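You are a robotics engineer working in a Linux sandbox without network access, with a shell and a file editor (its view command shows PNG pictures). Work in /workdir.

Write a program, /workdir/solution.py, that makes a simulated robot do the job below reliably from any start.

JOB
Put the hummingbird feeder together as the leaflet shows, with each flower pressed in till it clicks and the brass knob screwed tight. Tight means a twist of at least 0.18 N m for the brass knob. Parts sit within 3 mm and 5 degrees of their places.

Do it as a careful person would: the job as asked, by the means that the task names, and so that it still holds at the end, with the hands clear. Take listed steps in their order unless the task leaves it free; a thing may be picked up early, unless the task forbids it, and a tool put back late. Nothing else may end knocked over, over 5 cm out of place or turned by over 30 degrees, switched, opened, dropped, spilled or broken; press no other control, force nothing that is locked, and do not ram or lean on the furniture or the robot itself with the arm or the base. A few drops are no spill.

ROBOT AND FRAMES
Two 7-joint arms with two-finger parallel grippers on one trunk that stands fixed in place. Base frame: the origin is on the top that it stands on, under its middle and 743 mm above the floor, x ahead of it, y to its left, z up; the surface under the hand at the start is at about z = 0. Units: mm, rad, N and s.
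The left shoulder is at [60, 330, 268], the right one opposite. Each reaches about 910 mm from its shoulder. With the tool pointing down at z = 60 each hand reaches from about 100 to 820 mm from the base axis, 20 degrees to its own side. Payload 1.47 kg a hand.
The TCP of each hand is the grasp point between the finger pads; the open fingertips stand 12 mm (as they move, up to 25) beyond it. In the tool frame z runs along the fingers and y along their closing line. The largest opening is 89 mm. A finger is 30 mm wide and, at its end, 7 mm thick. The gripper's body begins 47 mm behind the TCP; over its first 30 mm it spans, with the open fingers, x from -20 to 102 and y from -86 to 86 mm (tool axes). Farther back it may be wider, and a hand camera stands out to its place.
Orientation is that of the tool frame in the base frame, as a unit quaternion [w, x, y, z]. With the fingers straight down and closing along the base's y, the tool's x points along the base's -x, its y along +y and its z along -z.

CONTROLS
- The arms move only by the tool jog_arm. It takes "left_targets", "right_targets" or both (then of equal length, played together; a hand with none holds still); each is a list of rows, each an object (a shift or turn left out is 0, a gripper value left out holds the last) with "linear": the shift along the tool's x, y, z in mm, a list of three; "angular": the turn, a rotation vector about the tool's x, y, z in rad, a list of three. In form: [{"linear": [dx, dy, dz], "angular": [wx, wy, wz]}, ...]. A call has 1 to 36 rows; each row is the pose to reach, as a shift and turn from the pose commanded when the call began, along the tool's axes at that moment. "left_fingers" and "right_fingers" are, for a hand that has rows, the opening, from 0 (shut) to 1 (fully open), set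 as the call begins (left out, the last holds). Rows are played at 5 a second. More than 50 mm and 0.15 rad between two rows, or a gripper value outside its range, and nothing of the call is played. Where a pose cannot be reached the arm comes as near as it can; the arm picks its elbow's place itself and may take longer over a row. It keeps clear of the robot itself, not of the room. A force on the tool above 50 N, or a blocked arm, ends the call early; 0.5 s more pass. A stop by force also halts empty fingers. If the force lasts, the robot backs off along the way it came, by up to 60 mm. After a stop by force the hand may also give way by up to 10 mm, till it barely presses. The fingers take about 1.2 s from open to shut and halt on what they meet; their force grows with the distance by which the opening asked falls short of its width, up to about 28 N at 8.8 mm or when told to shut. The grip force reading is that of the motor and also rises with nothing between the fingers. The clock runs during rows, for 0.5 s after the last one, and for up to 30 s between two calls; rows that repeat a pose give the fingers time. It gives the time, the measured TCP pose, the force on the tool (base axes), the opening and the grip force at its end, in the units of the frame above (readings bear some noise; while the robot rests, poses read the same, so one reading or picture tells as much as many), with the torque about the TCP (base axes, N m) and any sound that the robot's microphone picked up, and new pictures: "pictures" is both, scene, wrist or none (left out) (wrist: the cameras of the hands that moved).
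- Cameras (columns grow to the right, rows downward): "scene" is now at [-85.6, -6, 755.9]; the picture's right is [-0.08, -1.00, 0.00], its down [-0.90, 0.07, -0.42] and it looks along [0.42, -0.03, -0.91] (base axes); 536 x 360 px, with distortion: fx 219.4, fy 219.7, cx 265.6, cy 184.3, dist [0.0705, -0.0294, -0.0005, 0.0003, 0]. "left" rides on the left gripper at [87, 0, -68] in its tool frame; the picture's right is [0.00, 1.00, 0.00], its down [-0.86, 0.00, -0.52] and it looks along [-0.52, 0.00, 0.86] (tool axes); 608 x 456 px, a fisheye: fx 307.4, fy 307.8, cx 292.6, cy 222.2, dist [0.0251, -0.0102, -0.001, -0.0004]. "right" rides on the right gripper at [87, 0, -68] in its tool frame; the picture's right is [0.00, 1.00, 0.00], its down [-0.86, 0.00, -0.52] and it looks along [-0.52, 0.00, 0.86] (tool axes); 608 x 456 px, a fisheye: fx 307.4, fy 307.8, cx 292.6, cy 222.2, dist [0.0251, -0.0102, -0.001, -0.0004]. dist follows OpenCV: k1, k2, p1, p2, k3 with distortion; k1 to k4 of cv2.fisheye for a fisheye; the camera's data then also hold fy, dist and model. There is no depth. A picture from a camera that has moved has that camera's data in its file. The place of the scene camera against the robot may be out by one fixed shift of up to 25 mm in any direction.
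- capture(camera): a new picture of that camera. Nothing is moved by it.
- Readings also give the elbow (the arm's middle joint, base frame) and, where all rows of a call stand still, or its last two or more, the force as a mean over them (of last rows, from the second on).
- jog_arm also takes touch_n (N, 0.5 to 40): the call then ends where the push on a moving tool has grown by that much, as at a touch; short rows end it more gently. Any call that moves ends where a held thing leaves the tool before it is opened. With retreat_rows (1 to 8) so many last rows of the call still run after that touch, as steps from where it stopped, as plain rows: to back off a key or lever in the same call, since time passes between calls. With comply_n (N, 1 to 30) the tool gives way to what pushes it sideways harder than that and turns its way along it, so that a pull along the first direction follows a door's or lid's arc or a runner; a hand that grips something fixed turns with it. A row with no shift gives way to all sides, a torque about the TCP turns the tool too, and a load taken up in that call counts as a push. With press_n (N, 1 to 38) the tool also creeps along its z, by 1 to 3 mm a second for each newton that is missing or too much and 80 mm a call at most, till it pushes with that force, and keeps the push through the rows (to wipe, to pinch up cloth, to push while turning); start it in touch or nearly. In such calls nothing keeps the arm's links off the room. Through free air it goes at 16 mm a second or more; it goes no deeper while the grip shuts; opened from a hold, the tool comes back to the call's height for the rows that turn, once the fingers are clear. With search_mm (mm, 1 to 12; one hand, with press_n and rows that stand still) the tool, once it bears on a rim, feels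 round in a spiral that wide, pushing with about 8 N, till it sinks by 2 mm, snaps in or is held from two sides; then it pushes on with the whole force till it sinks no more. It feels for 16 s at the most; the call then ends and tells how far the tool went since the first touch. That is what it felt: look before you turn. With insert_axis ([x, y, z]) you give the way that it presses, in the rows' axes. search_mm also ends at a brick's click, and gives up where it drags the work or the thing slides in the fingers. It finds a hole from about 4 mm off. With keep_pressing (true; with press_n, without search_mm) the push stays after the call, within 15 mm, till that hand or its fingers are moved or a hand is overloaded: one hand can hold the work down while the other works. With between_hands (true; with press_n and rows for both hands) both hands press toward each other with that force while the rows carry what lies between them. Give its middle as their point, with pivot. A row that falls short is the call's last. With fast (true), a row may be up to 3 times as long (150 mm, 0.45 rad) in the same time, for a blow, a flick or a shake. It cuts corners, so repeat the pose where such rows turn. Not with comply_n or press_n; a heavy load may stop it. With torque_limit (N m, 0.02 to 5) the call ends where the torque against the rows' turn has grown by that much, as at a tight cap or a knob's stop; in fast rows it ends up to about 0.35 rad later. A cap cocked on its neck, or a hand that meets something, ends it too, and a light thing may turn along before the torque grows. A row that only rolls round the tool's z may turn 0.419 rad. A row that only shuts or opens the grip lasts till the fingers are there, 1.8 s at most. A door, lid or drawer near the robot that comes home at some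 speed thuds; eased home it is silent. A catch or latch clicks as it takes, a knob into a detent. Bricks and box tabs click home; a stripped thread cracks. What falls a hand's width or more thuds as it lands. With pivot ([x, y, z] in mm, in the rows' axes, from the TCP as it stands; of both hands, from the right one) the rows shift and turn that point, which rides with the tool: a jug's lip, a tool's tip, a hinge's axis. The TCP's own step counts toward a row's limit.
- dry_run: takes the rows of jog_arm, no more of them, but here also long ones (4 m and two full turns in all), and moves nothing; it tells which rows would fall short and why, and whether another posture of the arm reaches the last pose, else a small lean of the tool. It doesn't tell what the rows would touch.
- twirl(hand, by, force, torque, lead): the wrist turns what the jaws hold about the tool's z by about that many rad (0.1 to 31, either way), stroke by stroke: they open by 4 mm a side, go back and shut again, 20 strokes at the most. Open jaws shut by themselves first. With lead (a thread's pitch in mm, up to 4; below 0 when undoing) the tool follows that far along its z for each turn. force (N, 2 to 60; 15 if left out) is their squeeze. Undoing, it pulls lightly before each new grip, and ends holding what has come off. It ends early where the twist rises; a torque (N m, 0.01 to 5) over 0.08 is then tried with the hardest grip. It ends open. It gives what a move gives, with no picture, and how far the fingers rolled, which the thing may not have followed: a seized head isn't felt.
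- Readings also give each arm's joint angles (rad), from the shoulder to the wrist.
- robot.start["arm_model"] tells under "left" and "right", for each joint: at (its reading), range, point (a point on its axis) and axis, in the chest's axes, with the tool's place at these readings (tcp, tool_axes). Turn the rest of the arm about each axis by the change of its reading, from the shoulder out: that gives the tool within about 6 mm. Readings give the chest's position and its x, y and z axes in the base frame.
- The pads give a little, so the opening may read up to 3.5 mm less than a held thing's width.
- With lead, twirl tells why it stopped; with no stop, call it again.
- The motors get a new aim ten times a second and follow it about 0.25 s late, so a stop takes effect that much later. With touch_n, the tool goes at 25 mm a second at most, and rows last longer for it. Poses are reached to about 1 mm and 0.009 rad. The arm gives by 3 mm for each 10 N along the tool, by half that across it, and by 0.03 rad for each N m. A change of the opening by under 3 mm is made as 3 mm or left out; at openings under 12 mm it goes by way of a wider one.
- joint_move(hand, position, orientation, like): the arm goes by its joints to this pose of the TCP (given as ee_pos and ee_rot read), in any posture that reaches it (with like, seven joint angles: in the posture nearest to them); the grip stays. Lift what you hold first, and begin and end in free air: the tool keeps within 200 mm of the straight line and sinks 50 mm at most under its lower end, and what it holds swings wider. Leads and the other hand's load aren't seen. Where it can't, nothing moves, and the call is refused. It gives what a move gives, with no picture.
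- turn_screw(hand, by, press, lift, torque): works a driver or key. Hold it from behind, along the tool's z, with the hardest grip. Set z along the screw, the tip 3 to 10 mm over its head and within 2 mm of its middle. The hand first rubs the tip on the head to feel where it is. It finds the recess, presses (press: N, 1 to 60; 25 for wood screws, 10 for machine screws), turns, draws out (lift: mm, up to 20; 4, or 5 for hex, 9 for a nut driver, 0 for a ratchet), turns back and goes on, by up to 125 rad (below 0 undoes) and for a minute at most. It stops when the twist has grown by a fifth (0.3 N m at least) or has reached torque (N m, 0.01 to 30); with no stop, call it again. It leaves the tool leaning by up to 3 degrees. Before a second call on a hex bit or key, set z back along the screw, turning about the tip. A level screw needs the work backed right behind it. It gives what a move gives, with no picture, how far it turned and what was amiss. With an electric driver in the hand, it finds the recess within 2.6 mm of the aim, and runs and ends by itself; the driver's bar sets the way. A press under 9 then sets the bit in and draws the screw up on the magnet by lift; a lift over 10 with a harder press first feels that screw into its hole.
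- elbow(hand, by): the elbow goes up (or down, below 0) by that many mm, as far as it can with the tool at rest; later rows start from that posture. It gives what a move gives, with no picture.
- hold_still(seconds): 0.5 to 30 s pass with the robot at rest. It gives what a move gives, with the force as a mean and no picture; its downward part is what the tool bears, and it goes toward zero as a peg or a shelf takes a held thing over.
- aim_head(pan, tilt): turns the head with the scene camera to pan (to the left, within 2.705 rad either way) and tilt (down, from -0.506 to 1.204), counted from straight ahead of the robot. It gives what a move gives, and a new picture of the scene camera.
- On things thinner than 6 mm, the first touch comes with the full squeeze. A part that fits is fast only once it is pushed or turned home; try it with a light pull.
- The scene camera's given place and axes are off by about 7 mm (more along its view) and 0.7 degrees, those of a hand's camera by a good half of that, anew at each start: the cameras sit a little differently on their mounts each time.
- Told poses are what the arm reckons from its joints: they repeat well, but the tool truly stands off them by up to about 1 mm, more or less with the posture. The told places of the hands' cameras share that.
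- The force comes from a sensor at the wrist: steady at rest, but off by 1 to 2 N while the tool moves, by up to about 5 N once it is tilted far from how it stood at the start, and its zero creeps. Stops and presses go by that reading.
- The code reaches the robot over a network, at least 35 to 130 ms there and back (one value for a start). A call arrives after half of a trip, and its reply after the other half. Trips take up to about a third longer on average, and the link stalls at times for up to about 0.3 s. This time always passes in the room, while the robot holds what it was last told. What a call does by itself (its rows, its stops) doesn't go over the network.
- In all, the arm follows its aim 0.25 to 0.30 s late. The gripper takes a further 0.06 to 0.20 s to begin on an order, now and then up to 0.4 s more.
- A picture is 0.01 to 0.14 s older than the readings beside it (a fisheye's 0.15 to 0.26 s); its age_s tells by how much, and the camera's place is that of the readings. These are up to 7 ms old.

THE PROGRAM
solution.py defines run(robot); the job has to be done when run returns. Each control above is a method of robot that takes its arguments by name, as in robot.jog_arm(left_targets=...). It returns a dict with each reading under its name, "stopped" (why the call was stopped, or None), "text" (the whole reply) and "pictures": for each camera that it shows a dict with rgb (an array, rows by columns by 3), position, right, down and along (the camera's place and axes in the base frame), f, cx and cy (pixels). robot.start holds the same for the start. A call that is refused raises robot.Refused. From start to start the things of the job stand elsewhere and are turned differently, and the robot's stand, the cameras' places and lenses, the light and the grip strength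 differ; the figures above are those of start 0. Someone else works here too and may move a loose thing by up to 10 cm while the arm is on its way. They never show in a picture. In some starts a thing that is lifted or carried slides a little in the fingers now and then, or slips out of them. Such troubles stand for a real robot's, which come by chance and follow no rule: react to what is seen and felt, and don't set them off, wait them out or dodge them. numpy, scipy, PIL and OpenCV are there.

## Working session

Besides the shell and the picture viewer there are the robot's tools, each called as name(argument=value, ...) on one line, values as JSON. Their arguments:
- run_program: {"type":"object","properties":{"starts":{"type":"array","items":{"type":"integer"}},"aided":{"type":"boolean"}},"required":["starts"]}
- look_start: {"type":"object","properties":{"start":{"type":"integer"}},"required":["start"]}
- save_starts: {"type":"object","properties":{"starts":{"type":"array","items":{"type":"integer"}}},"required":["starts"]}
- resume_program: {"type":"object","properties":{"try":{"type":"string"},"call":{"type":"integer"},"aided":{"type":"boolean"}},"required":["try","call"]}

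Start 0 reads:
clock: 0.0
left_ee_pos: [358.8, 157.2, 342.5]
left_ee_rot: [0.0, -0.001, 1.0, -0.001]
left_force: [0.0, 0.0, 0.0]
left_ft_torque: [0.0, 0.0, 0.0]
left_width: 88.8
left_grasp_force: 0.1
left_joint angles: [1.075, -0.504, -0.417, 2.142, -0.195, 1.47, -2.414]
left_elbow: [31.1, 428.1, 548.0]
right_ee_pos: [423.6, -187.9, 310.5]
right_ee_rot: [0.001, 0.0, 1.0, 0.0]
right_force: [0.0, 0.0, 0.0]
right_ft_torque: [0.0, 0.0, 0.0]
right_width: 88.8
right_grasp_force: 0.0
right_joint angles: [1.438, -0.511, -0.85, 2.096, -0.382, 1.41, -2.421]
right_elbow: [84.0, -447.0, 540.8]
chest position: [0.0, -0.0, 267.9]
chest axes: [[1.0, 0.0004, 0.0], [-0.0004, 1.0, 0.0], [0.0, 0.0, 1.0]]
head pan, tilt: [-0.08, 1.134]
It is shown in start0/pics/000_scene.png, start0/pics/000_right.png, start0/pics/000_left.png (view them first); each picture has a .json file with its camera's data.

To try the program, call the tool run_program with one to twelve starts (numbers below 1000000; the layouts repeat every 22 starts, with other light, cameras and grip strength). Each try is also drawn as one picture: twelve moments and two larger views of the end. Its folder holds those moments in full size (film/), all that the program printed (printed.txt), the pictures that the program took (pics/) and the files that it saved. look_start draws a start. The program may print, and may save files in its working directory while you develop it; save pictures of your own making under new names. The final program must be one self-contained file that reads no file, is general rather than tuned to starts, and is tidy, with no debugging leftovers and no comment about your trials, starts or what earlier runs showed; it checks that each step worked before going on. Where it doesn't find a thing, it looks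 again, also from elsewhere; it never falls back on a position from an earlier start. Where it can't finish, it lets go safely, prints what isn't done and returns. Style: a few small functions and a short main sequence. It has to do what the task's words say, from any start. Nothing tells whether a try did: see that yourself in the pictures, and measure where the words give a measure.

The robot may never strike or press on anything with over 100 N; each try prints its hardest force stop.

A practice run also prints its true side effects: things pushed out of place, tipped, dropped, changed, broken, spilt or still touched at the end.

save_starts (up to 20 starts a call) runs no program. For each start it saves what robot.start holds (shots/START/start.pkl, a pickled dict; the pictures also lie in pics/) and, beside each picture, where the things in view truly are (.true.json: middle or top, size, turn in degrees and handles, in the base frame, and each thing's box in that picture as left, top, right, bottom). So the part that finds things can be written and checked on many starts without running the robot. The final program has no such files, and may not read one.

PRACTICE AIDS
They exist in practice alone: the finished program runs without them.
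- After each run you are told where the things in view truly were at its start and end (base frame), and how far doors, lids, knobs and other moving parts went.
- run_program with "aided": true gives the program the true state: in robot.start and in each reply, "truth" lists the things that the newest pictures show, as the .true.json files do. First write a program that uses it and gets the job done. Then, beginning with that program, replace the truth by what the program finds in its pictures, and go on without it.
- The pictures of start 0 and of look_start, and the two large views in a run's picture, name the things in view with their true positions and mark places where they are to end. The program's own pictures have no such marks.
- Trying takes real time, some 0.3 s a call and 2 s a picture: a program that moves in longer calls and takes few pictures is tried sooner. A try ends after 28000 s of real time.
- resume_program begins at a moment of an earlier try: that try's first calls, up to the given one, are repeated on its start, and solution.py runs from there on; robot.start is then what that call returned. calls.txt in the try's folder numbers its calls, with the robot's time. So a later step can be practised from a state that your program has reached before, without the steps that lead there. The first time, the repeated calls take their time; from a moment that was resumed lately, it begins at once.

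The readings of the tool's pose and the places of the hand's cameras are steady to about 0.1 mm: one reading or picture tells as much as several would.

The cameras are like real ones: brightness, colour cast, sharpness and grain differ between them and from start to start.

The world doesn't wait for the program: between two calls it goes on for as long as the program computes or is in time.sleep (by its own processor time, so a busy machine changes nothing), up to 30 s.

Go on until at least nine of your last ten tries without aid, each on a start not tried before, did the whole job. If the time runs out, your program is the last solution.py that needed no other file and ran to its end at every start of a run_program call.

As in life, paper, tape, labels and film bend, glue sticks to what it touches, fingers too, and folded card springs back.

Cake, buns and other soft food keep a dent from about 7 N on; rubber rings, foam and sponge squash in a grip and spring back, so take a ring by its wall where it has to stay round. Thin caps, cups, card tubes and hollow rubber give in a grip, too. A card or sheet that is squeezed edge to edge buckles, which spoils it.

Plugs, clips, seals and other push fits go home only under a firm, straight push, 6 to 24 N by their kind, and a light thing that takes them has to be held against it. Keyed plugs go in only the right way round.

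```bash
cd /workdir; ls -laR . | head -50; cat start0/pics/*.json; nproc; free -g
```

```text
.:
total 16
drwxr-xr-x  4 agent agent 4096 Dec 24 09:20 .
drwxr-xr-x 22 root  root  4096 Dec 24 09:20 ..
drwxr-xr-x  2 agent agent 4096 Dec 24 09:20 pics
drwxr-xr-x  3 agent agent 4096 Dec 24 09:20 start0

./pics:
total 8
drwxr-xr-x 2 agent agent 4096 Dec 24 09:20 .
drwxr-xr-x 4 agent agent 4096 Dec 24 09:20 ..

./start0:
total 12
drwxr-xr-x 3 agent agent 4096 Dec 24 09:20 .
drwxr-xr-x 4 agent agent 4096 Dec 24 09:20 ..
drwxr-xr-x 2 agent agent 4096 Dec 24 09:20 pics

./start0/pics:
total 1152
drwxr-xr-x 2 agent agent   4096 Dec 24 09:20 .
drwxr-xr-x 3 agent agent   4096 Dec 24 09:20 ..
-rw-r--r-- 1 agent agent    271 Jan  1  1970 000_left.json
-rw-r--r-- 1 agent agent 408435 Jan  1  1970 000_left.png
-rw-r--r-- 1 agent agent    270 Jan  1  1970 000_right.json
-rw-r--r-- 1 agent agent 444787 Jan  1  1970 000_right.png
-rw-r--r-- 1 agent agent    273 Jan  1  1970 000_scene.json
-rw-r--r-- 1 agent agent 299305 Jan  1  1970 000_scene.png
{"position": [272.3, 157.1, 410.1], "right": [-0.0007, 1.0, -0.0016], "down": [0.8562, 0.0014, 0.5167], "along": [0.5167, -0.0011, -0.8562], "f": 307.4, "cx": 292.6, "cy": 222.2, "fy": 307.8, "dist": [0.0251, -0.0102, -0.001, -0.0004], "model": "fisheye", "age_s": 0.205}{"position": [337.4, -188.3, 377.9], "right": [0.0015, 1.0, 0.0007], "down": [0.8553, -0.0017, 0.5181], "along": [0.5181, -0.0002, -0.8553], "f": 307.4, "cx": 292.6, "cy": 222.2, "fy": 307.8, "dist": [0.0251, -0.0102, -0.001, -0.0004], "model": "fisheye", "age_s": 0.17}{"position": [-85.6, -6.0, 755.9], "right": [-0.0802, -0.9968, 0.0], "down": [-0.9036, 0.0727, -0.4222], "along": [0.4209, -0.0339, -0.9065], "f": 219.4, "cx": 265.6, "cy": 184.3, "fy": 219.7, "dist": [0.0705, -0.0294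, -0.0005, 0.0003, 0], "model": "radial", "age_s": 0.02}2
               total        used        free      shared  buff/cache   available
Mem:               3           0           3           0           0           3
Swap:              0           0           0
```

View /workdir/start0/pics/000_scene.png

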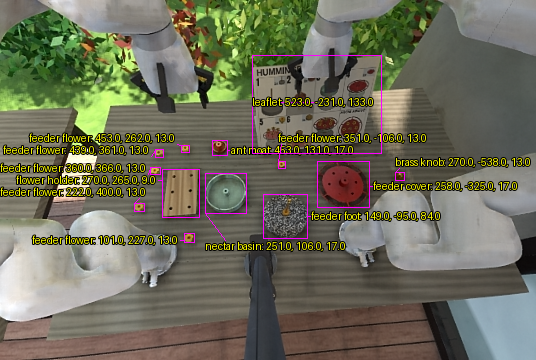

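View /workdir/start0/pics/000_right.png

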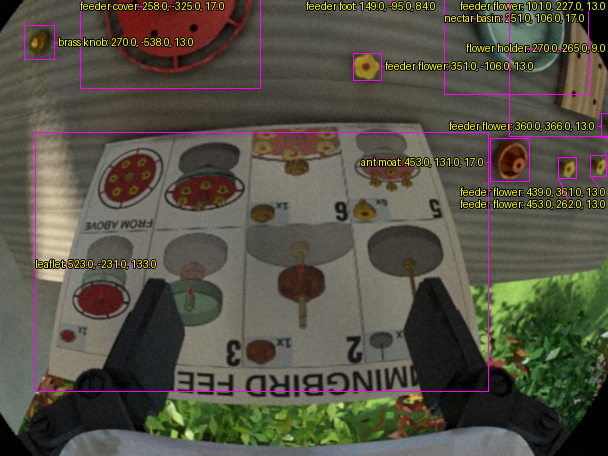

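View /workdir/start0/pics/000_left.png

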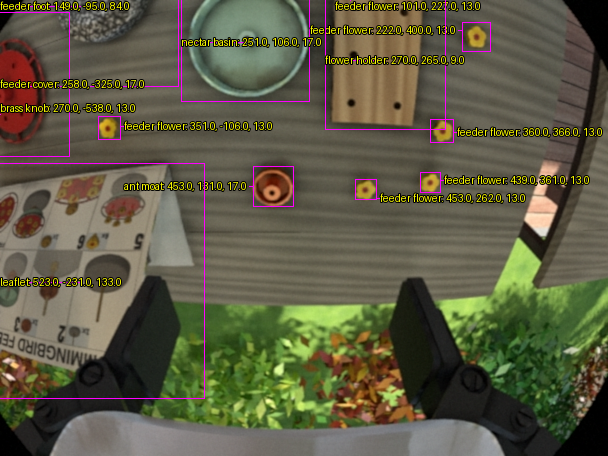

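save_starts(starts=[0,1,2,3,4,5,6,7,8,9,10,11])

```text
shots/0: start.pkl, pics/000_scene.true.json, pics/000_right.true.json, pics/000_left.true.json
shots/1: start.pkl, pics/000_scene.true.json, pics/000_right.true.json, pics/000_left.true.json
shots/2: start.pkl, pics/000_scene.true.json, pics/000_right.true.json, pics/000_left.true.json
shots/3: start.pkl, pics/000_scene.true.json, pics/000_right.true.json, pics/000_left.true.json
shots/4: start.pkl, pics/000_scene.true.json, pics/000_right.true.json, pics/000_left.true.json
shots/5: start.pkl, pics/000_scene.true.json, pics/000_right.true.json, pics/000_left.true.json
shots/6: start.pkl, pics/000_scene.true.json, pics/000_right.true.json, pics/000_left.true.json
shots/7: start.pkl, pics/000_scene.true.json, pics/000_right.true.json, pics/000_left.true.json
shots/8: start.pkl, pics/000_scene.true.json, pics/000_right.true.json, pics/000_left.true.json
shots/9: start.pkl, pics/000_scene.true.json, pics/000_right.true.json, pics/000_left.true.json
shots/10: start.pkl, pics/000_scene.true.json, pics/000_right.true.json, pics/000_left.true.json
shots/11: start.pkl, pics/000_scene.true.json, pics/000_right.true.json, pics/000_left.true.json
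```

```bash
cd /workdir; ls -R shots | head -40; cat shots/0/pics/*scene*.true.json; python3 -c "import cv2,scipy,numpy,sys;print(cv2.__version__,scipy.__version__,numpy.__version__,sys.version)"; pip list 2>/dev/null
```

```text
shots:
0
1
10
11
2
3
4
5
6
7
8
9

shots/0:
pics
start.pkl

shots/0/pics:
000_left.json
000_left.png
000_left.true.json
000_right.json
000_right.png
000_right.true.json
000_scene.json
000_scene.png
000_scene.true.json

shots/1:
pics
start.pkl

shots/1/pics:
000_left.json
000_left.png
000_left.true.json
000_right.json
000_right.png
000_right.true.json
{"time_s": 0.0, "things": [{"name": "feeder foot", "centre": [149.0, -95.0, 84.0], "size": [150.0, 150.0, 168.0], "yaw": 5.0, "tilt": 0, "foot_top_z": [0.0, 168.0], "box": [263, 194, 307, 238]}, {"name": "ant moat", "centre": [453.0, 131.0, 17.0], "size": [57.0, 57.0, 34.0], "yaw": 56.0, "tilt": 0, "foot_top_z": [0.0, 34.0], "box": [212, 140, 227, 155]}, {"name": "nectar basin", "centre": [251.0, 106.0, 17.0], "size": [143.0, 143.0, 34.0], "yaw": 166.0, "tilt": 0, "foot_top_z": [0.0, 34.0], "box": [205, 173, 246, 213]}, {"name": "feeder cover", "centre": [258.0, -325.0, 17.0], "size": [188.0, 185.0, 34.0], "yaw": -30.0, "tilt": 0, "foot_top_z": [0.0, 34.0], "box": [317, 161, 369, 207]}, {"name": "feeder flower", "centre": [439.0, 361.0, 13.0], "size": [29.0, 28.0, 25.0], "yaw": 46.0, "tilt": 0, "foot_top_z": [0.0, 25.0], "box": [155, 149, 163, 157]}, {"name": "feeder flower", "centre": [101.0, 227.0, 13.0], "size": [29.0, 28.0, 25.0], "yaw": -128.0, "tilt": 0, "foot_top_z": [0.0, 25.0], "box": [184, 233, 194, 242]}, {"name": "feeder flower", "centre": [222.0, 400.0, 13.0], "size": [29.0, 28.0, 25.0], "yaw": 61.0, "tilt": 0, "foot_top_z": [0.0, 25.0], "box": [134, 203, 144, 211]}, {"name": "feeder flower",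 "centre": [360.0, 366.0, 13.0], "size": [29.0, 28.0, 25.0], "yaw": -69.0, "tilt": 0, "foot_top_z": [0.0, 25.0], "box": [150, 167, 160, 174]}, {"name": "feeder flower", "centre": [351.0, -106.0, 13.0], "size": [29.0, 28.0, 25.0], "yaw": -28.0, "tilt": 0, "foot_top_z": [0.0, 25.0], "box": [278, 161, 285, 168]}, {"name": "feeder flower", "centre": [453.0, 262.0, 13.0], "size": [29.0, 28.0, 25.0], "yaw": 42.0, "tilt": 0, "foot_top_z": [0.0, 25.0], "box": [181, 145, 189, 152]}, {"name": "brass knob", "centre": [270.0, -538.0, 13.0], "size": [30.0, 30.0, 25.0], "yaw": 104.0, "tilt": 0, "foot_top_z": [0.0, 25.0], "box": [395, 172, 404, 180]}, {"name": "leaflet", "centre": [523.0, -231.0, 133.0], "size": [420.0, 193.0, 265.0], "yaw": -88.0, "tilt": 0, "foot_top_z": [0.0, 265.0], "box": [252, 55, 381, 153]}, {"name": "flower holder", "centre": [270.0, 265.0, 9.0], "size": [110.0, 176.0, 18.0], "yaw": -90.0, "tilt": 0, "foot_top_z": [0.0, 18.0], "box": [162, 169, 199, 217]}]}4.12.0 1.16.1 2.3.5 3.13.15 (main, Aug  5 2026, 12:25:43) [GCC 15.3.0]
```

save_starts(starts=[12,13,14,15,16,17,18,19,20,21,22,23])

```text
shots/12: start.pkl, pics/000_scene.true.json, pics/000_right.true.json, pics/000_left.true.json
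shots/13: start.pkl, pics/000_scene.true.json, pics/000_right.true.json, pics/000_left.true.json
shots/14: start.pkl, pics/000_scene.true.json, pics/000_right.true.json, pics/000_left.true.json
shots/15: start.pkl, pics/000_scene.true.json, pics/000_right.true.json, pics/000_left.true.json
shots/16: start.pkl, pics/000_scene.true.json, pics/000_right.true.json, pics/000_left.true.json
shots/17: start.pkl, pics/000_scene.true.json, pics/000_right.true.json, pics/000_left.true.json
shots/18: start.pkl, pics/000_scene.true.json, pics/000_right.true.json, pics/000_left.true.json
shots/19: start.pkl, pics/000_scene.true.json, pics/000_right.true.json, pics/000_left.true.json
shots/20: start.pkl, pics/000_scene.true.json, pics/000_right.true.json, pics/000_left.true.json
shots/21: start.pkl, pics/000_scene.true.json, pics/000_right.true.json, pics/000_left.true.json
shots/22: start.pkl, pics/000_scene.true.json, pics/000_right.true.json, pics/000_left.true.json
shots/23: start.pkl, pics/000_scene.true.json, pics/000_right.true.json, pics/000_left.true.json
```

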